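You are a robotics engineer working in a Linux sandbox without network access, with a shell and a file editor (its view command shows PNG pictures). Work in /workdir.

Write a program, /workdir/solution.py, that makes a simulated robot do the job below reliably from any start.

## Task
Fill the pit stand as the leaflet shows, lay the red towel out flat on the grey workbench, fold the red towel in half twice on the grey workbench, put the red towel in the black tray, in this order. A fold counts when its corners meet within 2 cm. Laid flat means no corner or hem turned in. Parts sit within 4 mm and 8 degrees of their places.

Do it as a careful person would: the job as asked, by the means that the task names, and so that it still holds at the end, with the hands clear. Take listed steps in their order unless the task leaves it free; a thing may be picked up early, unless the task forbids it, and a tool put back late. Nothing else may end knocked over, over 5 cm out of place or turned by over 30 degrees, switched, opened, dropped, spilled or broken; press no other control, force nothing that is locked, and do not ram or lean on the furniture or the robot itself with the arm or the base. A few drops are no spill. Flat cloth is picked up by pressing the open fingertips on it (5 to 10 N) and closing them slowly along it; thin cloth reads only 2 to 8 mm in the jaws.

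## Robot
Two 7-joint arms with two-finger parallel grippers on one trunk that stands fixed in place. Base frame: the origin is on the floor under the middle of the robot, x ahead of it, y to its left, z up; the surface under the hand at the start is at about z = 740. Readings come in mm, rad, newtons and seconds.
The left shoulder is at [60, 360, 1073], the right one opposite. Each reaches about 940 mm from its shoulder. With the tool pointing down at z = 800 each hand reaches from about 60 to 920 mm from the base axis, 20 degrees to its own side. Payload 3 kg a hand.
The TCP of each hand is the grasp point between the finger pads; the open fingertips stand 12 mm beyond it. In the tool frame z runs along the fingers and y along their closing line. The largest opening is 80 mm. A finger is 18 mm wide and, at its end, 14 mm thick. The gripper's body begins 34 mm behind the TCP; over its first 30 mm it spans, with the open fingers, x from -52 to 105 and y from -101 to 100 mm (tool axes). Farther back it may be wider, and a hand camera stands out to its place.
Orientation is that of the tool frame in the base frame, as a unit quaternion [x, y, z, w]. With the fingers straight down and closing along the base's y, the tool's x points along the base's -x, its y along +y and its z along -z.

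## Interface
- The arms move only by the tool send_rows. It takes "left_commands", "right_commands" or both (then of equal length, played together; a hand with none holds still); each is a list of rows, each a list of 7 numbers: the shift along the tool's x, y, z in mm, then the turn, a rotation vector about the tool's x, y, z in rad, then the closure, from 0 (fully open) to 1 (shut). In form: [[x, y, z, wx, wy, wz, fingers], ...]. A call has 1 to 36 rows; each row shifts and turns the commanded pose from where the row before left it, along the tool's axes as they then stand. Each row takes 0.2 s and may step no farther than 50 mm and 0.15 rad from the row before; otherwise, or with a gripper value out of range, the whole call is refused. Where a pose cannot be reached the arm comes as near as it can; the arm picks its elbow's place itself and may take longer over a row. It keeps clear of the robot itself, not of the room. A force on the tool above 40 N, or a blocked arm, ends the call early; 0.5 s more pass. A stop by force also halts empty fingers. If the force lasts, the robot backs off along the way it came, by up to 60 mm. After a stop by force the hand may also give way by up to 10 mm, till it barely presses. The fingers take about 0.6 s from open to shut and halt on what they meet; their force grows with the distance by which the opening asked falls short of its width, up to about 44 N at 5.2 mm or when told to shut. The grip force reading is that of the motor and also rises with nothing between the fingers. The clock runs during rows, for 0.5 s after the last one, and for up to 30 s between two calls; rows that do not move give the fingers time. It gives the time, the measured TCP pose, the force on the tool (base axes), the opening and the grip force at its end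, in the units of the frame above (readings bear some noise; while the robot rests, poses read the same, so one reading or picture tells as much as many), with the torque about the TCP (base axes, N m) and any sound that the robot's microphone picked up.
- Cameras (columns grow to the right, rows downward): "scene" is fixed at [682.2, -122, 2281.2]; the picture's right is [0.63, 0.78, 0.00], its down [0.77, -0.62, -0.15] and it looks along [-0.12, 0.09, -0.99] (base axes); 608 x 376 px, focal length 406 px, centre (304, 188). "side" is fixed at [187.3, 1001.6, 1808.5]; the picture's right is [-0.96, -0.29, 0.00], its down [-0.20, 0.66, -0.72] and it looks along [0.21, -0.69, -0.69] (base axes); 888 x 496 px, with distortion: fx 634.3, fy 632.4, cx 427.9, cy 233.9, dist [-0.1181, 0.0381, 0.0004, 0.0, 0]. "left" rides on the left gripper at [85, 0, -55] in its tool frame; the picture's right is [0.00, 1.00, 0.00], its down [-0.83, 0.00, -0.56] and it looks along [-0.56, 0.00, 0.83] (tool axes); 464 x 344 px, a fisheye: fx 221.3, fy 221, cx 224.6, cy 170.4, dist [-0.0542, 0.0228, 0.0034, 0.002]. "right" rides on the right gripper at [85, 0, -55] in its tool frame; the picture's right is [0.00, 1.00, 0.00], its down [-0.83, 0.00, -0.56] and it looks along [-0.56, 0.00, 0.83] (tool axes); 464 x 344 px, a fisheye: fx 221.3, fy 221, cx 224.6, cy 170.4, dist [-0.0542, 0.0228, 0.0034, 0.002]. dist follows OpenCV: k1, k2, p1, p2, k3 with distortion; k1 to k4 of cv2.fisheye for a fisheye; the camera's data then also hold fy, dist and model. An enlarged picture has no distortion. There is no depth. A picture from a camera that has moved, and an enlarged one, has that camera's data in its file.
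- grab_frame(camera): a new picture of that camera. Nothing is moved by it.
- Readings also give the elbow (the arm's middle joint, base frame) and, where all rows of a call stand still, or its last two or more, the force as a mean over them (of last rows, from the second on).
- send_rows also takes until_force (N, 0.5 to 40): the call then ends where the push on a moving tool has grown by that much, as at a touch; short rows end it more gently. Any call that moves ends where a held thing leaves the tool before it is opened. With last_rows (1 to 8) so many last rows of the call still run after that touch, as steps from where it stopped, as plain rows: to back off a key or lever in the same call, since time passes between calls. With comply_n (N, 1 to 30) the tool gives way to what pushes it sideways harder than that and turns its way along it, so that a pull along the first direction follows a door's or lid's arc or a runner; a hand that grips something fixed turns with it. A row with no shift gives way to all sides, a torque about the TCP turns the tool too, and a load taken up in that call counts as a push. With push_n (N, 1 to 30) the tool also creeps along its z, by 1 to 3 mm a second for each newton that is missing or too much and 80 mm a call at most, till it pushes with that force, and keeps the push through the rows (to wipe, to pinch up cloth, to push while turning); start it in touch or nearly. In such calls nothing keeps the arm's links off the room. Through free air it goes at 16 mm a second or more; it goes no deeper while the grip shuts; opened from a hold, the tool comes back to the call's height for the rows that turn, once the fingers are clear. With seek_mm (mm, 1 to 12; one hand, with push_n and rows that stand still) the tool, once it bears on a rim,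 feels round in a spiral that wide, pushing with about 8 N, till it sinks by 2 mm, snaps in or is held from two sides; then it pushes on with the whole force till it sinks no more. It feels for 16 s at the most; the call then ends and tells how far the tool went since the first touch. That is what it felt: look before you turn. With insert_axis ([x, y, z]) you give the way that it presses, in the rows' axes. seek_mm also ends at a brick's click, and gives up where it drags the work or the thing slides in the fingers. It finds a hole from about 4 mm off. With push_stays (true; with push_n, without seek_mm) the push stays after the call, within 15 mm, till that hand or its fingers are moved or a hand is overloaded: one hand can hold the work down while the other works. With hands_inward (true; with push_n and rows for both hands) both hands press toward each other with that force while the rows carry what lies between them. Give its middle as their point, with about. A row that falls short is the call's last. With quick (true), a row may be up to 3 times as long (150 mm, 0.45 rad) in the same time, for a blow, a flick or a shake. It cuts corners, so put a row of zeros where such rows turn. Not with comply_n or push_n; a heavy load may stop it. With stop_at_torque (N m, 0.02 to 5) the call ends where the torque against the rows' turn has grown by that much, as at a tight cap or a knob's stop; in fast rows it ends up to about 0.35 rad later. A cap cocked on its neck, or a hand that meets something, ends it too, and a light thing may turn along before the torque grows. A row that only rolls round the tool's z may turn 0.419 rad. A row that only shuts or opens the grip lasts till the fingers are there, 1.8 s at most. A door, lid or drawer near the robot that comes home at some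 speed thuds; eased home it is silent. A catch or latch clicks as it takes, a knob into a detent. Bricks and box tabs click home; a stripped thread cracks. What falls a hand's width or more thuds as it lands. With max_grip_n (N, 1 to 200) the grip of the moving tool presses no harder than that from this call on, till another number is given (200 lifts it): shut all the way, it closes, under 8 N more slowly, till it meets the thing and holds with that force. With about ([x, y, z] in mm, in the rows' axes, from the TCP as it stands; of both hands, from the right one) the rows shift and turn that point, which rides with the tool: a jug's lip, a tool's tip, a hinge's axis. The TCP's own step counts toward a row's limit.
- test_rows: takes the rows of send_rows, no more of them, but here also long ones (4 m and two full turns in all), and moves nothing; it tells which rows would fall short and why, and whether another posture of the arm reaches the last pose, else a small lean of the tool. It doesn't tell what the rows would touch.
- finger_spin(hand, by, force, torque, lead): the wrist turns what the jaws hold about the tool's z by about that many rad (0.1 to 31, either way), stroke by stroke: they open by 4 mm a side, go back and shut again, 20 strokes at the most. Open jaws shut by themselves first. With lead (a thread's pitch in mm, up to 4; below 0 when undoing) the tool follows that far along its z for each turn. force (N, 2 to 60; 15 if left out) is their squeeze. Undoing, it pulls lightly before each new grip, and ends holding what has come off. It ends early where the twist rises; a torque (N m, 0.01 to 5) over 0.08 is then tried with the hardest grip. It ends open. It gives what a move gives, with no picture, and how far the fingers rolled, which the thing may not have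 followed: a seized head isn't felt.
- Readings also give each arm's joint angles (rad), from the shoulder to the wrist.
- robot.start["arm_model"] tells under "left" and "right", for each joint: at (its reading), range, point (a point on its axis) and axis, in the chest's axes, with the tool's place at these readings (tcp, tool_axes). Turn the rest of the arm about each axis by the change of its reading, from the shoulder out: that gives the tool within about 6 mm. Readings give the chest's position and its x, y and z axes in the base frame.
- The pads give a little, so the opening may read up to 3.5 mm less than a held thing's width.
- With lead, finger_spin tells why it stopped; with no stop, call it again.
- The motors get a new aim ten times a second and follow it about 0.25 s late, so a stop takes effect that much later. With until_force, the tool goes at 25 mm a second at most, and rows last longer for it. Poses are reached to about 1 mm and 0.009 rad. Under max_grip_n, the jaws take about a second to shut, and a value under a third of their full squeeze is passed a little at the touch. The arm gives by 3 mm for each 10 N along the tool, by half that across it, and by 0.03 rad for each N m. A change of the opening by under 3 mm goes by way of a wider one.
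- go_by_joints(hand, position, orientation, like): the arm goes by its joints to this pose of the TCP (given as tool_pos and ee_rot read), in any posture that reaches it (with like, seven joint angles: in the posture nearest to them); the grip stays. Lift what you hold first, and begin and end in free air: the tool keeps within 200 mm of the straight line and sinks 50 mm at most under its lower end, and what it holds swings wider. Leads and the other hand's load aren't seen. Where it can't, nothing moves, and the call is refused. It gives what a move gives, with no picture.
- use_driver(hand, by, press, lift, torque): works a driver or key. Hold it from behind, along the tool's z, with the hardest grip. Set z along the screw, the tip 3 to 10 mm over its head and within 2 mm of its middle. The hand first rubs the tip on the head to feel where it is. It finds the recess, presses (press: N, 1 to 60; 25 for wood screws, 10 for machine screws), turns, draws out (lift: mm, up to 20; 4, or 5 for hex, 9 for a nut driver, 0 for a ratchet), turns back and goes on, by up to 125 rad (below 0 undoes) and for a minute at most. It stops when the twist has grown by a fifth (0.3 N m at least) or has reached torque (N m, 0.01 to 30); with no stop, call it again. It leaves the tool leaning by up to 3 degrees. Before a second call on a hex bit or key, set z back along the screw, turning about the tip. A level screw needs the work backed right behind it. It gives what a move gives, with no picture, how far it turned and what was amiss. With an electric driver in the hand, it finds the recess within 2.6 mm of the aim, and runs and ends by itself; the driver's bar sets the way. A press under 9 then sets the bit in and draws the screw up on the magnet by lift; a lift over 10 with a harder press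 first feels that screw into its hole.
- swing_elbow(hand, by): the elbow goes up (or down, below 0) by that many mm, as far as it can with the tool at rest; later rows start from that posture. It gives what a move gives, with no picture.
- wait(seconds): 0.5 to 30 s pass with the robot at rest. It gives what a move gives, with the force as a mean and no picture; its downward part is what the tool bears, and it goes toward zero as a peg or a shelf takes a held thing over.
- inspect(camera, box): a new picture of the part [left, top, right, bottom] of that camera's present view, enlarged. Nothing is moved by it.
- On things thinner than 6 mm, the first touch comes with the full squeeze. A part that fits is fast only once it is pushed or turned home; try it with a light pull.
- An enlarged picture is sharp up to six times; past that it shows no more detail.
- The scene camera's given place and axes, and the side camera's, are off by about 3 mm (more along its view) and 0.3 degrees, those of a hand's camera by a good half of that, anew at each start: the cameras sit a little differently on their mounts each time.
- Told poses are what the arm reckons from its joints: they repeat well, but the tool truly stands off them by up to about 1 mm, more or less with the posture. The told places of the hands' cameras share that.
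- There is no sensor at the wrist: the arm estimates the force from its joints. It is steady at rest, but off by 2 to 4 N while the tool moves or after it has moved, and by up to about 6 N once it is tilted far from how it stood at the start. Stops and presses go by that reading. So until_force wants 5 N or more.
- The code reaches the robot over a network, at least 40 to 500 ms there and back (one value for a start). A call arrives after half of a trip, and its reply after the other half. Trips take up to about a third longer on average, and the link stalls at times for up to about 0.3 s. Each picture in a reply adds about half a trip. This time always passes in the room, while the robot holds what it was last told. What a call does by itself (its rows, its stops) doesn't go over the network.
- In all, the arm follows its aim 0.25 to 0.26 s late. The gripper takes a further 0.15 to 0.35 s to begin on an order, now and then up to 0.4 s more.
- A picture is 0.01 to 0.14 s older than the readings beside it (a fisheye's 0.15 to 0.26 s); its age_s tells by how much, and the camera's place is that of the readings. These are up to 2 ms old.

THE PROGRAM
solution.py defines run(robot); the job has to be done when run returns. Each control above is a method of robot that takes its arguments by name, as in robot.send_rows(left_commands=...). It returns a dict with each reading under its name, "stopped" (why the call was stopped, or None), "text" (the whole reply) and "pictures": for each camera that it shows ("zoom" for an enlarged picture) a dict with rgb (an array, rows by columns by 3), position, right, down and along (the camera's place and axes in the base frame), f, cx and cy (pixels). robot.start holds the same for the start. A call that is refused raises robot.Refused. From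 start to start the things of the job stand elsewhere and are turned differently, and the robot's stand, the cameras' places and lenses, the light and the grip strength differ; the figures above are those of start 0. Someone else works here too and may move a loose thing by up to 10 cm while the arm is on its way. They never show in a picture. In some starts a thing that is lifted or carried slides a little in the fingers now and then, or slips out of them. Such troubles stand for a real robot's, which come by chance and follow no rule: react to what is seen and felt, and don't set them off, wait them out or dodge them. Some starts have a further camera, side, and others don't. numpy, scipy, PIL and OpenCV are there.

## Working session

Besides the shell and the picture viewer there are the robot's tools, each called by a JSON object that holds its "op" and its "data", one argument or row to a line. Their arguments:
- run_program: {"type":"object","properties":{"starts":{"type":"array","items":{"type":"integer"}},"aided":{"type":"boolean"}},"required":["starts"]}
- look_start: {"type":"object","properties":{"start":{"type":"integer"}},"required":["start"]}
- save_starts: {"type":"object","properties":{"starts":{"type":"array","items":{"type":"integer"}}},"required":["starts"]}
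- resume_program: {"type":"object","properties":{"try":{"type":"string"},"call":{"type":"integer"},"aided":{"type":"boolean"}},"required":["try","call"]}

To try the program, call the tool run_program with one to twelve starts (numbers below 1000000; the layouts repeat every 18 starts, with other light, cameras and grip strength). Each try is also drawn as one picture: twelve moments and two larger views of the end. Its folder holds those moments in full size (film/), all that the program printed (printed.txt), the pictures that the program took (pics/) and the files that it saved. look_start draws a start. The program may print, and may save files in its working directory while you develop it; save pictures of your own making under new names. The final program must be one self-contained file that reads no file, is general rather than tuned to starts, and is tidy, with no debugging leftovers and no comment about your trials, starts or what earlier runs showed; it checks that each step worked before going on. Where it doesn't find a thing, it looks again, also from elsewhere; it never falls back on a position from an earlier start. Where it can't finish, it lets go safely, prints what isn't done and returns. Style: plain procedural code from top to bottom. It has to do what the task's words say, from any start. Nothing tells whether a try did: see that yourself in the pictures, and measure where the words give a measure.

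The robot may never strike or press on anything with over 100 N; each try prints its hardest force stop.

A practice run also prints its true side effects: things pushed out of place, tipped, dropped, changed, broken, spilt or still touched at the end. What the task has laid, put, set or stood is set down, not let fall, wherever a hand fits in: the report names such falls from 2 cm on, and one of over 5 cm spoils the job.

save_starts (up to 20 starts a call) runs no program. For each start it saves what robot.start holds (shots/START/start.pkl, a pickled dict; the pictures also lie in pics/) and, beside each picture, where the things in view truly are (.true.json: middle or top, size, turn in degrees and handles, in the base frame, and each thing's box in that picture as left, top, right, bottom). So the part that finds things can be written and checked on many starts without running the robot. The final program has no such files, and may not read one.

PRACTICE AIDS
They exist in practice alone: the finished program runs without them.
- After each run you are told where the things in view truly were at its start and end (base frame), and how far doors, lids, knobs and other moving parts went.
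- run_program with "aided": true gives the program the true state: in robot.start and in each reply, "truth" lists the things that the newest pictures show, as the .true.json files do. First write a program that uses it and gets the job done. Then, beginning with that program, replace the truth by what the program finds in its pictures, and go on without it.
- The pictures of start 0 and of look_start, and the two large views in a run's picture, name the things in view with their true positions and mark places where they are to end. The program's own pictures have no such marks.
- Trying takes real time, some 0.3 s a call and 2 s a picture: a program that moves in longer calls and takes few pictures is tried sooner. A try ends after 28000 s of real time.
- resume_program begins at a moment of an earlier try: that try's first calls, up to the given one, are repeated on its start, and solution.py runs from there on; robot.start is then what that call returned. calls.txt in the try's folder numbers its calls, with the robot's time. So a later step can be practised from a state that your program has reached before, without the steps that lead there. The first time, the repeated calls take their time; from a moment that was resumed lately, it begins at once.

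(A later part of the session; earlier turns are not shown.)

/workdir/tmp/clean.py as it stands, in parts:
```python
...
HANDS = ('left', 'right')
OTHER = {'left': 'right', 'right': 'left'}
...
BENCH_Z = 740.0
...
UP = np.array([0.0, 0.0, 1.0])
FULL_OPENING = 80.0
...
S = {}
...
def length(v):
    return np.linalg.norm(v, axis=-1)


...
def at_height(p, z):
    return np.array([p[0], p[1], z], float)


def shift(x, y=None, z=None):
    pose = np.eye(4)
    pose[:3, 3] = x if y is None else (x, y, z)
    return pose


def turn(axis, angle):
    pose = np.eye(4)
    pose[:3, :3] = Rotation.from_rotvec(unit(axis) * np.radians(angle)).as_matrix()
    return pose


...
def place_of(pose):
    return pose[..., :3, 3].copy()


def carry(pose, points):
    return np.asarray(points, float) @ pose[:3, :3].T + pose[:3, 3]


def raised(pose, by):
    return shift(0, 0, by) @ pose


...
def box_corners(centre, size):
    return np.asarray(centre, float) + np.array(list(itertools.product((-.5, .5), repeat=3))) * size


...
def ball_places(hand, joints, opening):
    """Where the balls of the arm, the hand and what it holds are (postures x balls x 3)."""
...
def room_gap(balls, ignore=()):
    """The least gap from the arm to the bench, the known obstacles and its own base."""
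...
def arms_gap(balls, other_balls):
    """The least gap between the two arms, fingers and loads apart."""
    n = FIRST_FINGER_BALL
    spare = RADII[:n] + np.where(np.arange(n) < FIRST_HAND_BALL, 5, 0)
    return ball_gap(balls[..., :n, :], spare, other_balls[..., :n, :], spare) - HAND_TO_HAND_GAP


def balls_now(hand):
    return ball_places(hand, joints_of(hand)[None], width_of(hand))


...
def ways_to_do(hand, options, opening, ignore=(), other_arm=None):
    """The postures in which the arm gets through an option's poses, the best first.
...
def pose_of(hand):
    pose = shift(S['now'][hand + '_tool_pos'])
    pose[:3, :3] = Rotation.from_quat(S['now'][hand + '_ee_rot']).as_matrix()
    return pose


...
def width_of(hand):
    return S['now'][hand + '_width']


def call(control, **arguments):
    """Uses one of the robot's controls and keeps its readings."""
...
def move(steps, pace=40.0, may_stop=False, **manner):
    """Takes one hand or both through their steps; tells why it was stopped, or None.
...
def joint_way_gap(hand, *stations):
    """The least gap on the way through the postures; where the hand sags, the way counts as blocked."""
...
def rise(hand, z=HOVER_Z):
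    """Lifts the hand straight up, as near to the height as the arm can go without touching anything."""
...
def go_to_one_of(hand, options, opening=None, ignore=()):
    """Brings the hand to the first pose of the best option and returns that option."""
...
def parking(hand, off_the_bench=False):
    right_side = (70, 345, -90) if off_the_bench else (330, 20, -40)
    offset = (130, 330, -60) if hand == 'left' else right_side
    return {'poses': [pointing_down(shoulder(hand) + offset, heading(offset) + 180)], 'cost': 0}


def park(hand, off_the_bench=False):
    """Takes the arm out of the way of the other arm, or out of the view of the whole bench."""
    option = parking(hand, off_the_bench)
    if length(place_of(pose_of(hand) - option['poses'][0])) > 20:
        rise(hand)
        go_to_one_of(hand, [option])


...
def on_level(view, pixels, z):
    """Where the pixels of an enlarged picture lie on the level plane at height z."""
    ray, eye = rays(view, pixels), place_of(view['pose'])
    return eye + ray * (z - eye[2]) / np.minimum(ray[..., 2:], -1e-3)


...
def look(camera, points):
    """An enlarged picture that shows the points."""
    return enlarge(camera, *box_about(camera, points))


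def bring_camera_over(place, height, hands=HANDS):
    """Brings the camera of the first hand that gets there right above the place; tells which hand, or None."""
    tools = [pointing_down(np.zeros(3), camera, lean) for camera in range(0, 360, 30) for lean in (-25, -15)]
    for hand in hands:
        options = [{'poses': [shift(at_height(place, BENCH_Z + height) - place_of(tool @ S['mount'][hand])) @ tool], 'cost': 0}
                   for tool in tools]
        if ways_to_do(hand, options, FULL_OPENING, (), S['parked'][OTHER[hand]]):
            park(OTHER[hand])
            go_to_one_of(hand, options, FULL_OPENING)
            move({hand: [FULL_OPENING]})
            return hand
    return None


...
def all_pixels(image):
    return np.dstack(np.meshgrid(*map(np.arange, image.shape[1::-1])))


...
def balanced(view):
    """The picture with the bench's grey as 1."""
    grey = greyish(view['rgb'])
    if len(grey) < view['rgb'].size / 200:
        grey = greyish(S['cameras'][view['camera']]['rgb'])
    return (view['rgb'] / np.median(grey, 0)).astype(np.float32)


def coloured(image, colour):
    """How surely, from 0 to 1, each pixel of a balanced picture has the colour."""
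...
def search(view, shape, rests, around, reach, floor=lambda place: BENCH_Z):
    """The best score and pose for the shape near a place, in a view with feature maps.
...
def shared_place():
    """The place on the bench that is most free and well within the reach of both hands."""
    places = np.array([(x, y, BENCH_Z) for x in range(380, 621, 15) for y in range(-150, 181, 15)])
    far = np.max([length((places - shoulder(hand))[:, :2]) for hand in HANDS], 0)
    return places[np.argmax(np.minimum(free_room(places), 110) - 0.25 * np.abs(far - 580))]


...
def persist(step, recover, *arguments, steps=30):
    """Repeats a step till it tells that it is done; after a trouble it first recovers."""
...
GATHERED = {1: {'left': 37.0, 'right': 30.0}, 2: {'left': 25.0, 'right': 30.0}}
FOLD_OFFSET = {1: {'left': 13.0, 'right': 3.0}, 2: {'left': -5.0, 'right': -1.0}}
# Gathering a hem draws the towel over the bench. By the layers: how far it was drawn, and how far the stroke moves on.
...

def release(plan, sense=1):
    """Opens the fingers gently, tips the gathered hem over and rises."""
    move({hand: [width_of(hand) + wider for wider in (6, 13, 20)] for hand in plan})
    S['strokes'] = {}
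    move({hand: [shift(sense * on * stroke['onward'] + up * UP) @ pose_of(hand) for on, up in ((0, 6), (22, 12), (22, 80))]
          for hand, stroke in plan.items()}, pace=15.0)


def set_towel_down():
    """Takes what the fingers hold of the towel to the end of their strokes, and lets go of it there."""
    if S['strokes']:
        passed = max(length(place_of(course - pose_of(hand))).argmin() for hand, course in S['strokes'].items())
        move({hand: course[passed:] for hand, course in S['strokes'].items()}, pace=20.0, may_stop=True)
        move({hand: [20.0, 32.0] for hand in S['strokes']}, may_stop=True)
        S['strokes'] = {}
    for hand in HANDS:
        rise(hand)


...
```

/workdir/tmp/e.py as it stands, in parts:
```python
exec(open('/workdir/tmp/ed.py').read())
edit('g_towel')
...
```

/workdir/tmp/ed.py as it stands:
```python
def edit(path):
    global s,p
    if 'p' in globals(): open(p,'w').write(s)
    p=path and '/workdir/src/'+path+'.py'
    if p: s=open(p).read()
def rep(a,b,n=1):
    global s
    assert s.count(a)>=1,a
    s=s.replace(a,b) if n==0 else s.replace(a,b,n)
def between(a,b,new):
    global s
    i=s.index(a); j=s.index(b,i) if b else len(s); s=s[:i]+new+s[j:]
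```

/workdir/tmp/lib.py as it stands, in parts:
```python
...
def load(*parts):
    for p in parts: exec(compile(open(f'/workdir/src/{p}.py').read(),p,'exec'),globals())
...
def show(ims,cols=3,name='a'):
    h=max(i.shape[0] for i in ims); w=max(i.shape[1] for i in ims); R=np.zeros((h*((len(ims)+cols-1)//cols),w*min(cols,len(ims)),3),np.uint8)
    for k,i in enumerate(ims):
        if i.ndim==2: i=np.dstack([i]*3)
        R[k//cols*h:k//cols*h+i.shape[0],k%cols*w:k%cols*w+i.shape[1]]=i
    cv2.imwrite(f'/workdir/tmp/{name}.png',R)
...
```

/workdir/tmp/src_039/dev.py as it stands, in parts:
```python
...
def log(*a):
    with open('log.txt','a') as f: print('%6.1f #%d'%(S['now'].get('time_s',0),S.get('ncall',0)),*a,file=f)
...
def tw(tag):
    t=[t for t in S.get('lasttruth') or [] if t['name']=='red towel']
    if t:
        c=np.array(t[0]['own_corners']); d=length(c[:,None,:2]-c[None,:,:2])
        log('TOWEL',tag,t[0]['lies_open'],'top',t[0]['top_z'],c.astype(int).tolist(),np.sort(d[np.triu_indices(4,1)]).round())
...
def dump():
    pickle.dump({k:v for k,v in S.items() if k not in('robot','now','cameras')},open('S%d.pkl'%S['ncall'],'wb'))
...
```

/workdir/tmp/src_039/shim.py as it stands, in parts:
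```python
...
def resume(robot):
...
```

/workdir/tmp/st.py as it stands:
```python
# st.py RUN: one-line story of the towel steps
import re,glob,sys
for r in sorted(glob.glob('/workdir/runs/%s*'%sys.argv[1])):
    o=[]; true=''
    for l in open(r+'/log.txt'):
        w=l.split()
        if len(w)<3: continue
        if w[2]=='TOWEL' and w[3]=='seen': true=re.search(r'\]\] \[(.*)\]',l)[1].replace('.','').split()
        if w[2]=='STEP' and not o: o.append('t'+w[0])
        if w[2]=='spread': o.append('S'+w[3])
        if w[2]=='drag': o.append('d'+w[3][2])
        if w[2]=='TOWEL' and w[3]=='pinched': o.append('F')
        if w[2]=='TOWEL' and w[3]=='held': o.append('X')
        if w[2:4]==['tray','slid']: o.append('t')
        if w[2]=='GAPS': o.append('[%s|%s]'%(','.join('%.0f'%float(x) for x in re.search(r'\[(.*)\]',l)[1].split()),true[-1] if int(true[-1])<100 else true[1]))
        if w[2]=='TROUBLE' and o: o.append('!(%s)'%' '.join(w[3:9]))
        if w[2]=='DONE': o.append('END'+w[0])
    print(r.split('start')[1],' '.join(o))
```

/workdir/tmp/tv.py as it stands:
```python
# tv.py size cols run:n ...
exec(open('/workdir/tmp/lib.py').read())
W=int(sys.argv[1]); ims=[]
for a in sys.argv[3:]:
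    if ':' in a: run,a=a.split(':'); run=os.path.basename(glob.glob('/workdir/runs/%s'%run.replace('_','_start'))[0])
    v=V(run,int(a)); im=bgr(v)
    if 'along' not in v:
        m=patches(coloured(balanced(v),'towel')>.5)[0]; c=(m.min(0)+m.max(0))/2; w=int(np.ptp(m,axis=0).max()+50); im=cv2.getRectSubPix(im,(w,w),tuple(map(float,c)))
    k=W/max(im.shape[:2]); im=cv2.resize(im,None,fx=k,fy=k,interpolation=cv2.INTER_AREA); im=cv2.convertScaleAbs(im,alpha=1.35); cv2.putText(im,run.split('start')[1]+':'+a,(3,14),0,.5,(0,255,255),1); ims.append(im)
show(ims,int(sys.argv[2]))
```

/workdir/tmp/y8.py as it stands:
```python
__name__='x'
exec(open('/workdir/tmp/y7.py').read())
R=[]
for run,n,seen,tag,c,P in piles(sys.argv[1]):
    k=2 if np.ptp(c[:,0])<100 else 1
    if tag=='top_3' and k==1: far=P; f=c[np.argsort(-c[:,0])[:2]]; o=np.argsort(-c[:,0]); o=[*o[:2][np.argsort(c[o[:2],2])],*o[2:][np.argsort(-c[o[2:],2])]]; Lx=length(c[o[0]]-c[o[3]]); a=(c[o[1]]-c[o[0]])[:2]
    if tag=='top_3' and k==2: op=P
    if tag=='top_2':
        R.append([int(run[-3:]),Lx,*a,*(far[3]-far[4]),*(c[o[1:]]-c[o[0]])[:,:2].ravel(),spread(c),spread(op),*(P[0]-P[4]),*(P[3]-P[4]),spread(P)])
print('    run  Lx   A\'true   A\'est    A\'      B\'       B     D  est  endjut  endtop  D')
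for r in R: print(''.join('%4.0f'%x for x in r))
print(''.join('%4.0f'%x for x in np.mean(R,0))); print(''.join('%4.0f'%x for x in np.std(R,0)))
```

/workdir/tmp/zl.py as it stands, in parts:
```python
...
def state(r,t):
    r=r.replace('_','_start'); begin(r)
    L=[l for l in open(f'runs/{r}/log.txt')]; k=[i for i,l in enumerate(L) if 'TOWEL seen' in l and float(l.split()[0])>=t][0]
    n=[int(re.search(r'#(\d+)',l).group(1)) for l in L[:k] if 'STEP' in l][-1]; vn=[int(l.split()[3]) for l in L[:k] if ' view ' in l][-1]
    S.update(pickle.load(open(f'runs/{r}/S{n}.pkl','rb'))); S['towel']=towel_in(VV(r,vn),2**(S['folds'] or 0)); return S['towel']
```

```bash
cd /workdir && cat > tmp/sl.py <<'E'
import glob,re,numpy as np,os
n=0
for d in sorted(glob.glob('/workdir/runs/0[34]*')):
    if not os.path.exists(d+'/joints.txt'): continue
    L=open(d+'/log.txt').read().split('\n')
    if not any('PART' in l for l in L): continue
    n+=1
    J={int(l.split()[0]):[eval(x) for x in re.findall(r'\[.*?\]',l)] for l in open(d+'/joints.txt')}
    part=''
    for i,l in enumerate(L):
        if ' PART ' in l: part=l.split('PART ')[1]
        if 'TROUBLE' in l and ('left the tool' in l or 'is not in the' in l):
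            k=int(l.split()[1][1:]); k=max(j for j in J if j<=k); h='right hand' in l
            p=J[k][3 if h else 1]
            f=next((x for x in L[i:] if ' find '+part in x and 'None' not in x),None)
            q=np.array(eval(re.search(r'\[.*?\]',f).group(0))) if f else None
            print(d[-12:],part[:14].ljust(14),'R' if h else 'L',p,None if q is None else (q.astype(int).tolist(),int(np.linalg.norm((q-p)[:2]))))
print(n)
E
python3 tmp/sl.py; grep -n "def free_room" -A14 src/d_scene.py; grep -n "BENCH_SIZE =" src/*.py
```

```text
/031_start77 yellow tube fo L [481, 157, 907] None
/031_start77 green tube for L [674, 224, 898] ([665, 229, 779], 9)
/031_start78 black battery  R [372, 309, 916] ([245, -144, 769], 470)
/031_start78 black battery  L [244, -86, 756] ([245, -148, 769], 62)
/031_start78 orange driver  L [494, 384, 885] ([523, 364, 754], 35)
/031_start78 black battery  L [282, -173, 789] ([245, -88, 769], 92)
/031_start80 silver driver  L [489, 47, 898] ([379, 253, 748], 233)
/031_start80 silver driver  R [484, 33, 906] ([501, 23, 748], 19)
/031_start80 silver driver  R [493, 58, 905] ([365, 456, 748], 418)
/031_start81 yellow tube fo L [540, 180, 1097] ([539, 118, 752], 61)
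/031_start81 black battery  L [515, 2, 891] ([517, 2, 769], 2)
/031_start81 pink driver fo L [495, 336, 759] ([517, 282, 754], 57)
/031_start82 pink driver fo L [497, 381, 758] ([519, 332, 754], 53)
/031_start88 black battery  R [499, 0, 753] ([476, 72, 749], 76)
/031_start89 purple driver  R [483, -85, 966] None
032_start107 black battery  L [638, -95, 1012] None
/032_start96 black battery  L [599, 158, 826] ([599, 154, 769], 3)
033_start108 black battery  L [706, 111, 828] ([664, 99, 749], 42)
033_start119 green tube for R [633, 54, 800] None
034_start109 black battery  R [709, -14, 826] None
034_start123 black battery  R [549, 35, 783] None
037_start127 purple driver  R [593, 185, 759] ([670, 183, 754], 77)
037_start127 teal driver fo R [592, 89, 802] ([596, 82, 754], 8)
037_start129 silver driver  L [341, 40, 924] None
037_start131 silver driver  R [592, -110, 792] None
037_start133 orange driver  L [546, 334, 802] ([553, 328, 754], 8)
037_start135 purple driver  R [496, 286, 802] ([468, 286, 754], 27)
037_start135 orange driver  L [494, 384, 801] ([488, 386, 754], 6)
037_start135 silver driver  R [497, 238, 801] ([487, 241, 754], 10)
039_start139 silver driver  R [605, 2, 802] None
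039_start140 purple driver  L [424, 228, 915] ([480, 172, 748], 79)
039_start140 silver driver  L [500, 216, 827] ([559, 182, 748], 68)
039_start140 silver driver  L [560, 185, 754] ([503, 178, 748], 57)
039_start141 green tube for L [666, 327, 795] ([669, 326, 752], 3)
039_start141 silver driver  R [496, 138, 802] ([500, 139, 754], 4)
039_start143 orange driver  L [452, 1, 913] ([468, 35, 748], 37)
039_start146 purple driver  L [595, 290, 759] ([652, 296, 754], 57)
039_start147 black battery  L [683, 376, 828] ([676, 318, 756], 57)
039_start148 purple driver  R [542, 238, 760] ([600, 262, 754], 63)
039_start149 silver driver  L [494, 237, 802] ([495, 238, 754], 2)
039_start149 silver driver  L [494, 233, 761] ([569, 224, 754], 76)
040_start151 silver driver  R [635, 15, 882] None
040_start152 pink driver fo L [595, 388, 760] ([659, 330, 754], 86)
040_start153 orange driver  L [494, 384, 759] ([565, 361, 754], 74)
040_start155 purple driver  R [547, 236, 759] ([618, 238, 754], 71)
040_start155 purple driver  R [592, 176, 828] ([618, 232, 754], 62)
040_start159 orange driver  R [410, -105, 905] ([329, -176, 748], 108)
040_start159 orange driver  R [389, -123, 878] ([387, -38, 748], 84)
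040_start161 purple driver  L [372, 58, 882] ([369, 78, 770], 20)
040_start162 silver driver  L [614, -1, 948] None
041_start170 purple driver  L [594, 338, 802] ([599, 339, 754], 5)
041_start170 purple driver  L [454, 171, 910] None
041_start170 orange driver  L [592, 436, 950] ([598, 423, 754], 13)
041_start170 orange driver  R [485, 26, 822] ([445, 35, 748], 40)
041_start170 silver driver  L [513, 94, 879] ([574, 168, 748], 96)
041_start172 teal driver fo L [504, 120, 854] ([616, 97, 748], 114)
041_start174 black battery  R [694, 124, 755] ([613, 124, 756], 80)
041_start174 purple driver  L [594, 285, 801] ([601, 288, 754], 7)
041_start174 purple driver  L [599, 282, 802] ([608, 277, 754], 10)
041_start174 orange driver  R [452, 44, 926] ([460, -3, 748], 48)
94
101:def free_room(places, ignore=()):
102-    """How far the places on the bench are from its edge and from all that is on it."""
103-    return np.min([bench_margin(places)] + [level_distance(n, places) for n in S['obstacles'] if n not in ignore], 0)
104-
105-
106-def floor_at(place):
107-    """The height of what a loose part rests on at this place."""
108-    for name, height in (('stand', STAND_HEIGHT), ('board', BOARD_HEIGHT), ('tray', 4.0)):
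109-        if name in S['obstacles'] and level_distance(name, place) < 5:
110-            return BENCH_Z + height
111-    return BENCH_Z
112-
113-
114-def middle_place(view):
115-    return on_level(view, np.array(view['rgb'].shape[1::-1]) / 2, BENCH_Z + 20)
src/d_scene.py:9:BENCH_SIZE = np.array([820.0, 1230.0])
```

```bash
cd /workdir && export OMP_NUM_THREADS=1; for r in 037 038 039 040; do python3 tmp/st.py $r | grep -o "^[0-9]*\|F \[[^]]*\] t \[[^]]*\] X \[[^]]*\]\|F \[[^]]*\] X \[[^]]*\]" | sed 's/ t \[[^]]*\]//' | tr '\n' ' '; echo; done; python3 tmp/z2.py 039;  python3 tmp/z2.py 040; python3 tmp/y8.py 040 | tail -2; grep -n "FOLD_OFFSET =\|GATHERED =" runs/040_start150/*.py 2>/dev/null
```

```text
126 127 128 129 130 131 132 133 134 135 136 137 
134 
138 F [14,16|10] X [10|12] 139 F [16,18|16] X [14|17] 140 F [12,17|14] X [15|16] 141 F [8,15|9] X [13|20] 142 F [16,24|15] X [16|16] 143 F [10,12|11] X [17|21] F [20,15|22] X [22|23] 144 F [5,18|8] X [12|23] 145 F [4,10|3] X [14|15] 146 F [6,13|9] X [10|16] 147 148 F [17,4|9] X [20|18] 149 F [12,18|10] X [14|13] 
150 F [16,14|13] X [16|15] 151 F [15,11|19] X [18|18] 152 153 F [16,11|11] X [14|15] 154 F [11,14|10] X [22|21] 155 F [12,16|9] X [10|9] 156 F [14,18|17] X [15|19] 159 161 F [13|11] X [17|13] 162 F [16,17|16] X [16|18] 165 F [16,13|11] X [22|19] 167 F [17,18|18] X [18|20] 
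039_138 (-90, 0) turn  40 [-2.  5. -2. -2. -5.  8.] pinch [0. 0.] d [ 1. -6. -1. -5. -3. -4.] 10 12
039_139 (-90, 0) turn  40 [ -1.   5.  -1.   4. -16.   4.] pinch [0. 0.] d [ -0.  -7.   4. -14.   3.  -7.] 16 17
039_140 (-90, 0) turn  56 [ 4.  1.  9. -0. -5. -4.] pinch [1. 0.] d [ 1. -4.  1. -9. -1. -2.] 14 16
039_141 (-90, 0) turn  33 [ 3.  0.  7. -0. -1. -3.] pinch [-1. -1.] d [  2.  -3.   3. -18.  -1. -10.] 9 20
039_142 (-90, 0) turn  41 [ 2.  6. 12.  7. -3.  7.] pinch [0. 0.] d [ 0. -7. -2. -8. -2. -0.] 15 16
039_143 (-90, 0) turn  36 [ 4. -3.  7. -3. -3. -6.] pinch [0. 0.] d [-2. -4. -2. -7. -5.  2.] 10 14
039_143 (-90, 0) turn  33 [  0.   1.   6.   2. -11.   2.] pinch [0. 0.] d [ -1.  -5.  -6. -10.  -6.  -5.] 17 17
039_143 (-90, 8) turn  32 [ 0.  2. -0. -3. -6. -7.] pinch [-1. -1.] d [  1.  -7.  -4. -17.  -8.  -8.] 11 21
039_143 (-90, 0) turn  33 [ -2.   3.   5.   5. -17.   8.] pinch [-1.  0.] d [ 1. -5. -2. -9. -0. -3.] 22 23
039_143 (-90, 0) turn  32 [ -6.   3.   7.  -2. -11.   2.] pinch [-2. -4.] d [  4.  -9.  -4. -28.  -7. -22.] 18 30
039_144 (-90, 0) turn  40 [-1. -7. -3. -7. -3. -5.] pinch [ 1. -1.] d [ -1.  -5.  -1. -16.  -3.  -8.] 8 23
039_145 (-90, 0) turn  40 [-1. -3. -1.  0. -2.  0.] pinch [-1. -1.] d [  0.  -7.  -7. -11. -10.  -9.] 3 15
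039_146 (-90, 0) turn  40 [-1. -4. -7. -5. -4. -5.] pinch [0. 0.] d [ 2. -4. -1. -9.  2. -5.] 9 16
039_148 (-90, 0) turn  26 [ 3.  2.  7. -0. -2. -2.] pinch [-0. -1.] d [ -1.  -6.   3. -14.  -2. -11.] 9 18
039_149 (-90, 0) turn  39 [ 3. -7. -1.  2.  1. -3.] pinch [-0. -1.] d [  4.  -4.   4. -10.  -0.  -3.] 10 13
[ 38.6   0.1   1.4   4.8  -0.1  -4.   -1.9   0.8  -5.4  -0.9 -10.   -1.8  -5.2]
[6.5 2.6 4.1 5.3 3.7 5.2 5.  1.7 1.6 3.4 5.5 3.6 5.6]
040_150 (-90, 0) turn  38 [ 2.  5.  9. 10. -3.  4.] pinch [-0.  1.] d [  4.  -5.   1. -11.  -2.  -2.] 13 15
040_151 (-90, 0) turn  30 [  0. -13.   4.   3. -11.   2.] pinch [ 1. -1.] d [ -6.  -1.  -2. -13.  -4.  -6.] 19 18
040_153 (-90, 0) turn  30 [ 2.  4.  1. 10. -9.  5.] pinch [-1. -0.] d [ -0.  -7.   3. -11.  -2.  -4.] 11 15
040_154 (-90, 0) turn  42 [ -0.  -2.  -2.   3. -10.  -1.] pinch [-0. -1.] d [  3.  -3.  -3. -16.  -7.  -9.] 10 21
040_155 (-90, 0) turn  31 [ 5.  3.  2.  9. -3.  5.] pinch [-1. -1.] d [  3.  -7.   4. -13.   3.  -9.] 9 9
040_156 (-90, 0) turn  40 [ 3.  6.  7.  9. -9.  4.] pinch [-1. -1.] d [ -0.  -7.  -0. -15.  -2.  -5.] 17 19
040_161 (-90, 0) turn  49 [-1. -3.  3.  4. -5.  7.] pinch [-1. -6.] d [ -1.  -1.  -3.  -8.  -7. -12.] 11 13
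040_161 (-90, 0) turn  37 [ 4.  8.  6. 10. -9.  1.] pinch [-0. -1.] d [ -3.  -9.  -4. -11.  -6.  -7.] 17 17
040_162 (-90, 0) turn  37 [ 1. -0.  9.  1. -6. -3.] pinch [-0. -1.] d [ 1. -3.  2. -7.  0.  4.] 16 18
040_165 (90, 0) turn  39 [ 0.  2.  6.  5. -5.  3.] pinch [-0. -2.] d [ -0.  -6.   1. -15.  -5.  -6.] 11 19
040_167 (-90, 0) turn  39 [-2.  9. 12. 13. -6. 10.] pinch [-0. -1.] d [  3.  -6.   1. -14.  -0.  -6.] 18 20
[ 38.2   1.    3.1   5.5   9.   -6.2   3.7  -0.1  -5.6   1.1 -12.6  -2.3  -6.2]
[5.3 2.1 5.9 3.8 3.6 2.8 3.3 2.8 2.5 2.6 2.7 3.  3.9]
 157 304   0   3  -0   1   1   3   7  10  -6   6  16  18   7  -9  -2  -6  21
   5  10   2   5   1   4   2   5   6   4   6   5   4   4   6   8   5   4   8
1987:GATHERED = {1: {'left': 36.0, 'right': 29.0}, 2: {'left': 25.0, 'right': 30.0}}
1988:FOLD_OFFSET = {1: {'left': 11.0, 'right': 3.0}, 2: {'left': -8.0, 'right': -4.0}}
```

```bash
cd /workdir && sed -n 536,542p runs/041_start172/calls.txt | cut -c1-150; cat > src/x7.py <<'E'
def run(robot):
    resume(robot); pickle.dump(robot.start,open('start.pkl','wb'))
    def snap():
        for h in HANDS: look(h, carry(pose_of(h), box_corners((0,0,10),(90,130,90))))
    try:
        snap()
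        move({h:[FULL_OPENING] for h in HANDS}); snap()
        move({'left':[raised(pose_of('left'),60)]}); snap()
        move({'left':[raised(pose_of('left'),50)]}); snap()
        look('side',box_corners(place_of(pose_of('left'))-60*UP,(300,300,300)))
    except Exception as e: log(traceback.format_exc()); print(repr(e))
E
./mk a_core b_cam c_fit d_scene e_stand f_cloth g_towel h_run dev shim x7
```

```text
536 810.7 s send_rows
537 812.3 s send_rows
538 817.7 s send_rows
539 819.5 s send_rows
540 821.7 s send_rows
541 822.9 s send_rows
542 823.9 s send_rows
```

{"op": "resume_program", "data": {
  "try": "041_start172",
  "call": 540,
  "aided": true
}}

```text
start 172: the program ran to its end; ended at 828 s after 17 calls; force stops 0; side effects: towel tray was pushed out of place; pit towel is still touched; picture: runs/042_start172/film.png
truly, at the start (base frame, mm): pit stand middle [338.0, 290.0, 751.0], turned -95.0 degrees; red oil tube middle [637.0, 399.0, 779.0], turned -152.0 degrees; yellow oil tube middle [581.0, 153.0, 779.0], turned 77.0 degrees; green oil tube middle [492.0, 132.0, 779.0], turned 115.0 degrees; hard case battery middle [588.0, 93.0, 769.0], turned -4.0 degrees; hard case battery middle [677.0, 289.0, 769.0], turned 3.0 degrees; purple nut driver middle [496.0, 340.0, 754.0], turned -90.0 degrees; orange nut driver middle [496.0, 436.0, 754.0], turned -90.0 degrees; teal nut driver middle [496.0, 244.0, 754.0], turned -90.0 degrees; pink nut driver middle [496.0, 388.0, 754.0], turned -90.0 degrees; silver nut driver middle [496.0, 292.0, 754.0], turned -90.0 degrees; red towel middle [680.0, -238.0, 760.0], its own corners [[657.0, -218.0, 743.0], [592.0, -320.0, 743.0], [814.0, -296.0, 744.0], [676.0, -94.0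, 744.0]], 37% lying open; grey workbench top [670.0, 90.0, 740.0], turned 90.0 degrees; towel tray top [394.0, -277.0, 744.0], turned -84.0 degrees; pit stand leaflet middle [831.0, 251.0, 873.0], turned -90.0 degrees; pit kit board middle [530.0, 340.0, 743.0], turned -90.0 degrees
truly, at the end (base frame, mm): pit stand middle [338.0, 290.0, 751.0], turned -95.0 degrees; red oil tube middle [370.0, 365.0, 784.0], turned -121.0 degrees; yellow oil tube middle [367.0, 323.0, 784.0], turned -90.0 degrees; green oil tube middle [364.0, 281.0, 784.0], turned -159.0 degrees; hard case battery middle [357.0, 203.0, 774.0], turned 85.0 degrees; hard case battery middle [361.0, 241.0, 774.0], turned 85.0 degrees; purple nut driver middle [318.0, 378.0, 791.0], turned 25.0 degrees; orange nut driver middle [314.0, 335.0, 791.0], turned 25.0 degrees; teal nut driver middle [311.0, 292.0, 791.0], turned -95.0 degrees; pink nut driver middle [307.0, 249.0, 791.0], turned 24.0 degrees; silver nut driver middle [303.0, 206.0, 791.0], turned 25.0 degrees; red towel middle [348.0, -38.0, 802.0], its own corners [[408.0, 97.0, 743.0], [399.0, -203.0, 746.0], [284.0, -107.0, 743.0], [327.0, 30.0, 928.0]], 34% lying open; grey workbench top [670.0, 90.0, 740.0], turned 90.0 degrees; towel tray top [395.0, -395.0, 744.0], turned -84.0 degrees; black tray middle [395.0, -395.0, 755.0], turned -84.0 degrees; pit kit board middle [530.0, 340.0, 743.0], turned -90.0 degrees
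```

```bash
cd /workdir && python3 tmp/tv.py 400 3 042_172:1 2 3 4 5 7 8 9; cat runs/042_start172/joints.txt | cut -c1-150
```

```text
3 824.8 send [0.83, 0.12, 0.02, 2.67, -0.01, 0.35, -0.57] [335, 45, 838] 79.7 2 [0.7, -0.05, -0.32, 2.91, -0.06, 0.28, 1.86] [374, -230, 839] 79.9 1
6 826.0 send [0.83, -0.06, 0.03, 2.67, 0.0, 0.53, -0.58] [334, 45, 898] 79.7 1 [0.7, -0.05, -0.32, 2.91, -0.06, 0.28, 1.86] [374, -230, 839] 79.9 2
9 827.2 send [0.82, -0.19, 0.03, 2.64, 0.01, 0.69, -0.58] [334, 45, 948] 79.7 1 [0.7, -0.05, -0.32, 2.91, -0.06, 0.28, 1.86] [374, -230, 839] 79.9 1
```

View /workdir/tmp/a.png

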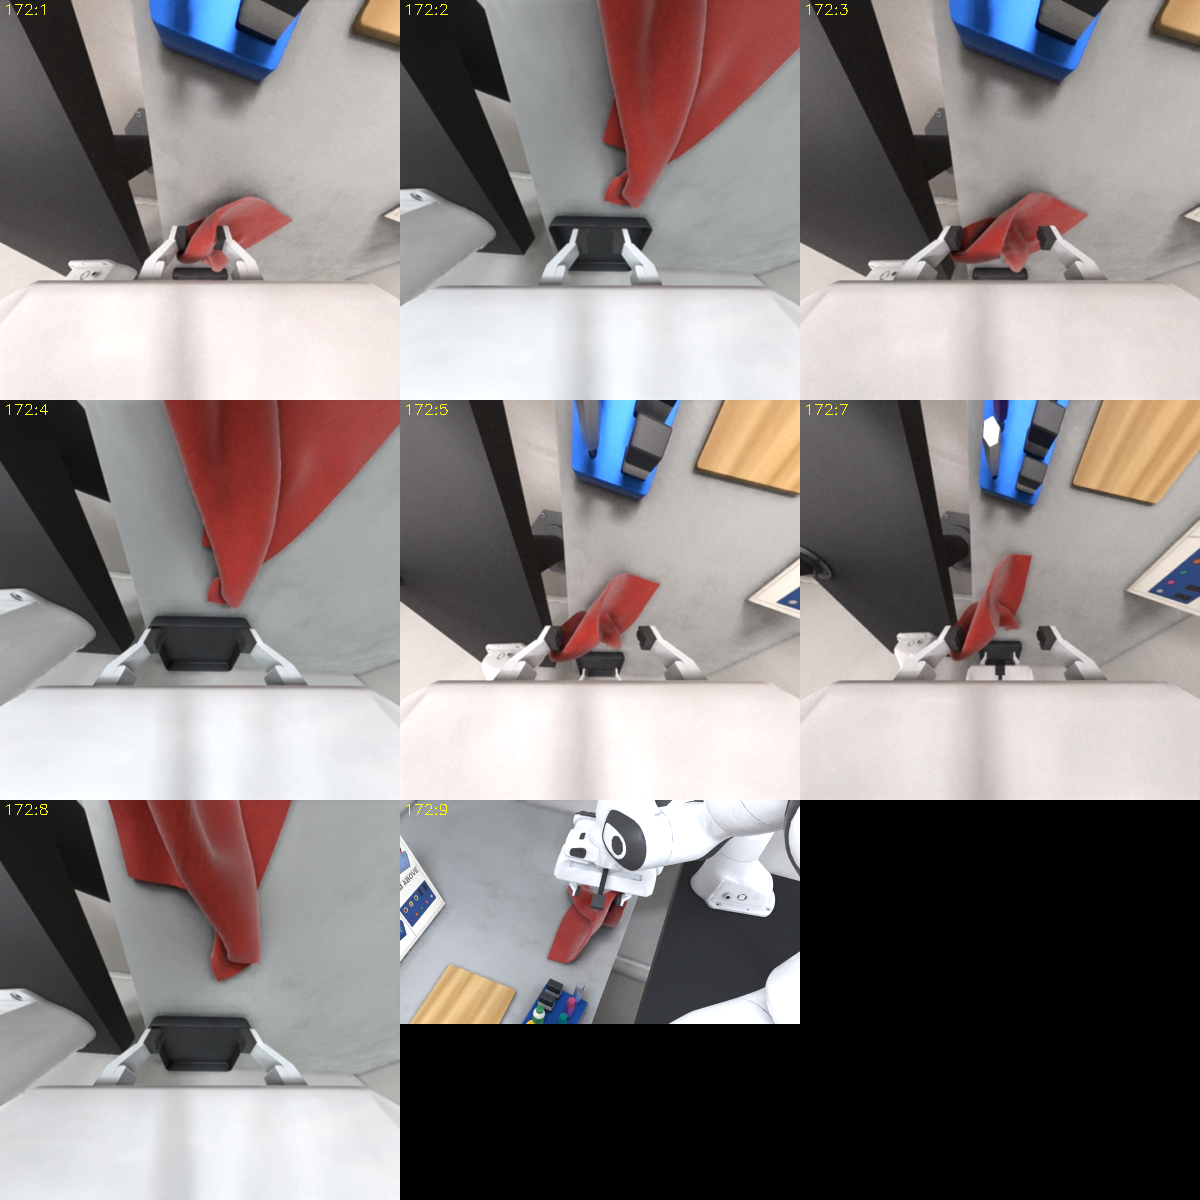

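```bash
cd /workdir && cat > src/x7.py <<'E'
def run(robot):
    resume(robot); pickle.dump(robot.start,open('start.pkl','wb'))
    def snap(tag):
        look('left', carry(pose_of('left'), box_corners((-10,0,0),(30,130,40)))); tw(tag)
    try:
        h='left'
        move({h:[raised(pose_of(h),110)]}); snap('up')
        p=pose_of(h)
        move({h:[p@turn(UP,a) for a in (45,-45,45,-45,0)]}); snap('spin')
        move({h:[p@shift(x,0,0) for x in (45,0,45,0,45,0)]},pace=48.); snap('x')
        move({h:[p@shift(0,x,0) for x in (24,-24,24,-24,24,0)]},pace=49.); snap('y')
        move({h:[p@shift(0,0,x) for x in (96,0,96,0,96,0)]},pace=49.); snap('z')
        move({h:[p@shift(0,0,x) for x in (100,100,0,0,100,100,0,0)]},pace=140.,quick=True); snap('qz')
        move({h:[p@shift(x,0,0) for x in (100,100,0,0,100,100,0,0)]},pace=140.,quick=True); snap('qx')
        move({h:[raised(shift(120,0,0)@p,180)]}); snap('high')
        call('wait',seconds=4); snap('wait')
        p=pose_of(h)
        move({h:[p@shift(0,0,x) for x in (96,0,96,0,96,0)]},pace=49.); snap('z')
    except Exception as e: log(traceback.format_exc()); print(repr(e))
E
./mk a_core b_cam c_fit d_scene e_stand f_cloth g_towel h_run dev shim x7
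```

```text
(no output)
```

{"op": "resume_program", "data": {
  "try": "041_start172",
  "call": 540,
  "aided": true
}}

```text
start 172: the program ran to its end; ended at 858 s after 26 calls; force stops 0; side effects: towel tray was pushed out of place; picture: runs/043_start172/film.png
truly, at the start (base frame, mm): pit stand middle [338.0, 290.0, 751.0], turned -95.0 degrees; red oil tube middle [637.0, 399.0, 779.0], turned -152.0 degrees; yellow oil tube middle [581.0, 153.0, 779.0], turned 77.0 degrees; green oil tube middle [492.0, 132.0, 779.0], turned 115.0 degrees; hard case battery middle [588.0, 93.0, 769.0], turned -4.0 degrees; hard case battery middle [677.0, 289.0, 769.0], turned 3.0 degrees; purple nut driver middle [496.0, 340.0, 754.0], turned -90.0 degrees; orange nut driver middle [496.0, 436.0, 754.0], turned -90.0 degrees; teal nut driver middle [496.0, 244.0, 754.0], turned -90.0 degrees; pink nut driver middle [496.0, 388.0, 754.0], turned -90.0 degrees; silver nut driver middle [496.0, 292.0, 754.0], turned -90.0 degrees; red towel middle [680.0, -238.0, 760.0], its own corners [[657.0, -218.0, 743.0], [592.0, -320.0, 743.0], [814.0, -296.0, 744.0], [676.0, -94.0, 744.0]], 37% lying open; grey workbench top [670.0, 90.0, 740.0], turned 90.0 degrees; towel tray top [394.0, -277.0, 744.0], turned -84.0 degrees; pit stand leaflet middle [831.0, 251.0, 873.0], turned -90.0 degrees; pit kit board middle [530.0, 340.0, 743.0], turned -90.0 degrees
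truly, at the end (base frame, mm): pit stand middle [338.0, 290.0, 751.0], turned -95.0 degrees; red oil tube middle [370.0, 365.0, 784.0], turned -121.0 degrees; yellow oil tube middle [367.0, 323.0, 784.0], turned -90.0 degrees; green oil tube middle [364.0, 281.0, 784.0], turned -159.0 degrees; hard case battery middle [357.0, 203.0, 774.0], turned 85.0 degrees; hard case battery middle [361.0, 241.0, 774.0], turned 85.0 degrees; purple nut driver middle [318.0, 378.0, 791.0], turned 25.0 degrees; orange nut driver middle [314.0, 335.0, 791.0], turned 25.0 degrees; teal nut driver middle [311.0, 292.0, 791.0], turned -95.0 degrees; pink nut driver middle [307.0, 249.0, 791.0], turned 24.0 degrees; silver nut driver middle [303.0, 206.0, 791.0], turned 25.0 degrees; red towel middle [367.0, -27.0, 752.0], its own corners [[421.0, 92.0, 743.0], [416.0, -206.0, 744.0], [298.0, -102.0, 743.0], [224.0, 12.0, 749.0]], 43% lying open; grey workbench top [670.0, 90.0, 740.0], turned 90.0 degrees; towel tray top [395.0, -395.0, 744.0], turned -84.0 degrees; black tray middle [395.0, -395.0, 755.0], turned -84.0 degrees
```

```bash
cd /workdir && grep -v view runs/043_start172/log.txt | cut -c1-200; cat runs/043_start172/joints.txt | cut -c1-100
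```

```text
 824.4 #2 TOWEL up 0.32 top 963.0 [[420, 92, 743], [409, -208, 746], [299, -104, 743], [342, 54, 941]] [ 87. 151. 164. 230. 270. 300.]
 835.3 #5 TOWEL spin 0.43 top 785.0 [[421, 92, 743], [416, -206, 744], [298, -102, 743], [224, 12, 749]] [136. 157. 213. 230. 290. 298.]
 837.1 #7 TOWEL x 0.43 top 785.0 [[421, 92, 743], [416, -206, 744], [298, -102, 743], [224, 12, 749]] [136. 157. 213. 230. 290. 298.]
 839.0 #9 TOWEL y 0.43 top 785.0 [[421, 92, 743], [416, -206, 744], [298, -102, 743], [224, 12, 749]] [136. 157. 213. 230. 290. 298.]
 842.3 #11 TOWEL z 0.43 top 785.0 [[421, 92, 743], [416, -206, 744], [298, -102, 743], [224, 12, 749]] [136. 157. 213. 230. 290. 298.]
 844.5 #13 TOWEL qz 0.43 top 785.0 [[421, 92, 743], [416, -206, 744], [298, -102, 743], [224, 12, 749]] [136. 157. 213. 230. 290. 298.]
 847.0 #15 TOWEL qx 0.43 top 785.0 [[421, 92, 743], [416, -206, 744], [298, -102, 743], [224, 12, 749]] [136. 157. 213. 230. 290. 298.]
 849.1 #17 TOWEL high 0.43 top 785.0 [[421, 92, 743], [416, -206, 744], [298, -102, 743], [224, 12, 749]] [136. 157. 213. 230. 290. 298.]
 853.7 #19 TOWEL wait 0.43 top 785.0 [[421, 92, 743], [416, -206, 744], [298, -102, 743], [224, 12, 749]] [136. 157. 213. 230. 290. 298.]
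 857.6 #21 TOWEL z 0.43 top 785.0 [[421, 92, 743], [416, -206, 744], [298, -102, 743], [224, 12, 749]] [136. 157. 213. 230. 290. 298.]
1 824.4 send [0.82, -0.19, 0.04, 2.65, 0.01, 0.69, -0.58] [333, 45, 948] 26.3 3 [0.7, -0.05, -0.32, 
3 832.3 send [0.83, -0.19, 0.03, 2.64, 0.01, 0.69, -0.57] [334, 44, 949] 26.3 1 [0.7, -0.05, -0.32, 
4 835.3 send [0.81, -0.19, 0.05, 2.64, 0.01, 0.69, -0.59] [334, 45, 949] 26.3 1 [0.7, -0.05, -0.32, 
6 837.1 send [0.85, -0.2, 0.01, 2.65, -0.0, 0.69, -0.57] [332, 45, 949] 26.3 3 [0.7, -0.06, -0.32, 2
8 839.0 send [0.84, -0.19, 0.02, 2.64, 0.0, 0.68, -0.58] [334, 44, 948] 26.3 2 [0.7, -0.05, -0.32, 2
10 842.3 send [0.86, -0.2, -0.0, 2.65, -0.0, 0.68, -0.57] [332, 45, 948] 26.3 0 [0.7, -0.05, -0.32, 
12 844.5 send [0.81, -0.19, 0.04, 2.64, 0.01, 0.69, -0.58] [334, 44, 948] 26.3 1 [0.69, -0.05, -0.32
14 847.0 send [0.84, -0.19, 0.02, 2.64, 0.0, 0.69, -0.58] [333, 45, 948] 26.3 2 [0.69, -0.05, -0.32,
16 849.1 send [0.75, -0.17, -0.07, 2.12, -0.01, 1.19, -0.75] [455, 46, 1129] 26.3 2 [0.69, -0.05, -0
18 853.7 wait [0.75, -0.17, -0.07, 2.12, -0.01, 1.19, -0.75] [454, 46, 1129] 26.3 2 [0.69, -0.05, -0
20 857.6 send [0.79, -0.17, -0.11, 2.12, -0.02, 1.19, -0.74] [453, 45, 1128] 26.3 0 [0.69, -0.05, -0
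```

```bash
cd /workdir && cp -r src tmp/src_041 && python3 - <<'E'
exec(open('/workdir/tmp/ed.py').read())
edit('g_towel')
rep('''def release(plan, sense=1):''','''def clings_to(hand):
    """Tells whether the towel hangs on the raised hand: it is seen at the fingers, where none on the bench would show."""
    tool = pose_of(hand)
    view = look(hand, carry(tool, box_corners((-10, 0, 0), (20, width_of(hand) + 50, 24))))
    far_off = length((on_level(view, all_pixels(view['rgb']), BENCH_Z) - place_of(tool))[..., :2]) > 340
    log('clings', hand, '%.3f %.2f' % ((coloured(balanced(view), 'towel') * far_off).mean(), far_off.mean()))
    return (coloured(balanced(view), 'towel') * far_off).mean() > 0.03


def rise_free(hands):
    """Lifts the hands off the towel; one that it clings to goes to a free place and twists till it comes off."""
    for hand in hands:
        rise(hand)
    for hand in hands:
        for twist in (35, 50, 65):
            if not clings_to(hand):
                break
            park(OTHER[hand])
            tool = shift(at_height(shared_place() - place_of(pose_of(hand)), 0)) @ pose_of(hand)
            move({hand: [tool @ turn(UP, sense * twist) for sense in (0, 1, -1, 1, -1, 0)]})


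def release(plan, sense=1):''')
rep('''          for hand, stroke in plan.items()}, pace=15.0)
''','''          for hand, stroke in plan.items()}, pace=15.0)
    rise_free(plan)
''')
rep('''    if S['strokes']:
        passed''','''    hands = list(S['strokes'])
    if hands:
        passed''')
rep('''        move({hand: [20.0, 32.0] for hand in S['strokes']}, may_stop=True)
        S['strokes'] = {}
''','''        move({hand: [20.0, 32.0] for hand in hands}, may_stop=True)
        S['strokes'] = {}
        rise_free(hands)
''')
rep("2: {'left': -5.0, 'right': -1.0}}","2: {'left': -6.5, 'right': -1.5}}")
edit('b_cam')
rep('''            park(OTHER[hand])
            go_to_one_of(hand, options, FULL_OPENING)''','''            park(OTHER[hand])
            go_to_one_of(hand, options, FULL_OPENING)''')
edit(None)
E
cat > src/x7.py <<'E'
def run(robot):
    resume(robot); pickle.dump(robot.start,open('start.pkl','wb'))
    S.update(pickle.load(open('/workdir/runs/041_start172/S540.pkl','rb'))); S['nview']=0
    try:
        rise_free(HANDS); tw('free')
        persist(tend_towel, set_towel_down, steps=80)
    except Exception as e: log(traceback.format_exc()); print(repr(e))
E
./mk a_core b_cam c_fit d_scene e_stand f_cloth g_towel h_run dev shim x7
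```

```text
(no output)
```

{"op": "resume_program", "data": {
  "try": "041_start172",
  "call": 540,
  "aided": true
}}

```text
start 172: the program ran to its end; ended at 826 s after 8 calls; force stops 0; side effects: towel tray was pushed out of place; pit towel is still touched; picture: runs/044_start172/film.png
truly, at the start (base frame, mm): pit stand middle [338.0, 290.0, 751.0], turned -95.0 degrees; red oil tube middle [637.0, 399.0, 779.0], turned -152.0 degrees; yellow oil tube middle [581.0, 153.0, 779.0], turned 77.0 degrees; green oil tube middle [492.0, 132.0, 779.0], turned 115.0 degrees; hard case battery middle [588.0, 93.0, 769.0], turned -4.0 degrees; hard case battery middle [677.0, 289.0, 769.0], turned 3.0 degrees; purple nut driver middle [496.0, 340.0, 754.0], turned -90.0 degrees; orange nut driver middle [496.0, 436.0, 754.0], turned -90.0 degrees; teal nut driver middle [496.0, 244.0, 754.0], turned -90.0 degrees; pink nut driver middle [496.0, 388.0, 754.0], turned -90.0 degrees; silver nut driver middle [496.0, 292.0, 754.0], turned -90.0 degrees; red towel middle [680.0, -238.0, 760.0], its own corners [[657.0, -218.0, 743.0], [592.0, -320.0, 743.0], [814.0, -296.0, 744.0], [676.0, -94.0, 744.0]], 37% lying open; grey workbench top [670.0, 90.0, 740.0], turned 90.0 degrees; towel tray top [394.0, -277.0, 744.0], turned -84.0 degrees; pit stand leaflet middle [831.0, 251.0, 873.0], turned -90.0 degrees; pit kit board middle [530.0, 340.0, 743.0], turned -90.0 degrees
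truly, at the end (base frame, mm): pit stand middle [338.0, 290.0, 751.0], turned -95.0 degrees; red oil tube middle [370.0, 365.0, 784.0], turned -121.0 degrees; yellow oil tube middle [367.0, 323.0, 784.0], turned -90.0 degrees; green oil tube middle [364.0, 281.0, 784.0], turned -159.0 degrees; hard case battery middle [357.0, 203.0, 774.0], turned 85.0 degrees; hard case battery middle [361.0, 241.0, 774.0], turned 85.0 degrees; purple nut driver middle [318.0, 378.0, 791.0], turned 25.0 degrees; orange nut driver middle [314.0, 335.0, 791.0], turned 25.0 degrees; teal nut driver middle [311.0, 292.0, 791.0], turned -95.0 degrees; pink nut driver middle [307.0, 249.0, 791.0], turned 24.0 degrees; silver nut driver middle [303.0, 206.0, 791.0], turned 25.0 degrees; red towel middle [366.0, -35.0, 804.0], its own corners [[415.0, 94.0, 743.0], [409.0, -206.0, 746.0], [298.0, -102.0, 743.0], [342.0, 54.0, 943.0]], 32% lying open; grey workbench top [670.0, 90.0, 740.0], turned 90.0 degrees; towel tray top [395.0, -395.0, 744.0], turned -84.0 degrees; black tray middle [395.0, -395.0, 755.0], turned -84.0 degrees; pit kit board middle [530.0, 340.0, 743.0], turned -90.0 degrees
Trouble('the right arm has no clear way')
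```

```bash
cd /workdir; grep  "clings\|TROUBLE\|free" runs/044_start172/log.txt | cut -c1-200; python3 tmp/st.py 044
```

```text
 825.4 #543 clings left 0.064 0.58
    rise_free(HANDS); tw('free')
  File "solution.py", line 2130, in rise_free
172 
```

```bash
cd /workdir && cat tmp/zl.py; cat runs/044_start172/joints.txt; cat > tmp/q1.py <<'E'
exec(open('/workdir/tmp/zl.py').read())
state('041_172',821.7)
l=open('/workdir/runs/044_start172/joints.txt').read().strip().split('\n')[-1]
import re
J=[eval(x) for x in re.findall(r'\[.*?\]',l)]
S['now'].update({'left_joint angles':J[0],'right_joint angles':J[2],'left_width':26,'right_width':25})
w=ways_to_do('right',[parking('right')],25,(),balls_now('left'))
for x in w:
    g=x['joints'][0]; b=ball_places('right',np.linspace(J[2],g,8),25)
    print(g.round(2).tolist(),x['cost'],room_gap(b),arms_gap(b,balls_now('left')),joint_way_gap('right',np.array(J[2]),g))
E
python3 tmp/q1.py
```

```text
exec(open('/workdir/tmp/lib.py').read()); load('f_cloth','g_towel'); import re
def state(r,t):
    r=r.replace('_','_start'); begin(r)
    L=[l for l in open(f'runs/{r}/log.txt')]; k=[i for i,l in enumerate(L) if 'TOWEL seen' in l and float(l.split()[0])>=t][0]
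    n=[int(re.search(r'#(\d+)',l).group(1)) for l in L[:k] if 'STEP' in l][-1]; vn=[int(l.split()[3]) for l in L[:k] if ' view ' in l][-1]
    S.update(pickle.load(open(f'runs/{r}/S{n}.pkl','rb'))); S['towel']=towel_in(VV(r,vn),2**(S['folds'] or 0)); return S['towel']
541 824.4 send [0.82, -0.2, 0.04, 2.64, 0.01, 0.69, -0.58] [333, 44, 951] 26.3 3 [0.7, -0.05, -0.32, 2.91, -0.06, 0.28, 1.86] [373, -230, 839] 24.9 1
542 825.4 send [0.82, -0.2, 0.04, 2.64, 0.01, 0.7, -0.58] [334, 44, 950] 26.3 2 [0.69, -0.34, -0.34, 2.9, -0.21, 0.56, 1.96] [374, -230, 909] 24.9 2Traceback (most recent call last):
  File "/workdir/tmp/q1.py", line 2, in <module>
    state('041_172',821.7)
    ~~~~~^^^^^^^^^^^^^^^^^
  File "<string>", line 4, in state
IndexError: list index out of range
```

```bash
cd /workdir && sed -i "s/state('041_172',821.7)/state('041_172',780)/" tmp/q1.py && python3 tmp/q1.py
```

```text
[0.06, -0.65, 0.0, 2.78, -0.0, 1.01, 0.0] 2.1573870179275474 [-1.19 -5.58 -7.21 -5.96 -1.77  5.4  15.5  28.47] [106.82 113.14 127.22 147.7  161.98 174.44 179.02 188.38] -7.211697734255779
[-0.34, -0.7, 0.4, 2.78, 0.29, 1.05, -0.24] 2.3141594239004175 [-1.19 -1.01  4.84 16.56 34.06 57.02 84.84 76.17] [106.82 113.07 128.39 146.56 159.34 164.51 169.24 173.07] -1.7601881668328474
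[-0.74, -0.88, 0.76, 2.75, 0.61, 1.19, -0.51] 2.6481689490460925 [ -1.19   0.82  14.58  40.26  76.96 102.26  86.95  76.17] [106.82 111.36 128.86 152.12 155.54 157.03 156.75 144.05] -1.4032535128004042
[-1.14, -1.31, 1.02, 2.69, 0.96, 1.56, -0.82] 2.9503295180649802 [ -1.19  -2.47  21.93  71.54 114.68  95.37  79.26  76.17] [106.82 110.91 137.35 166.86 167.83 157.98 125.18  69.52] -4.944891998305195
```

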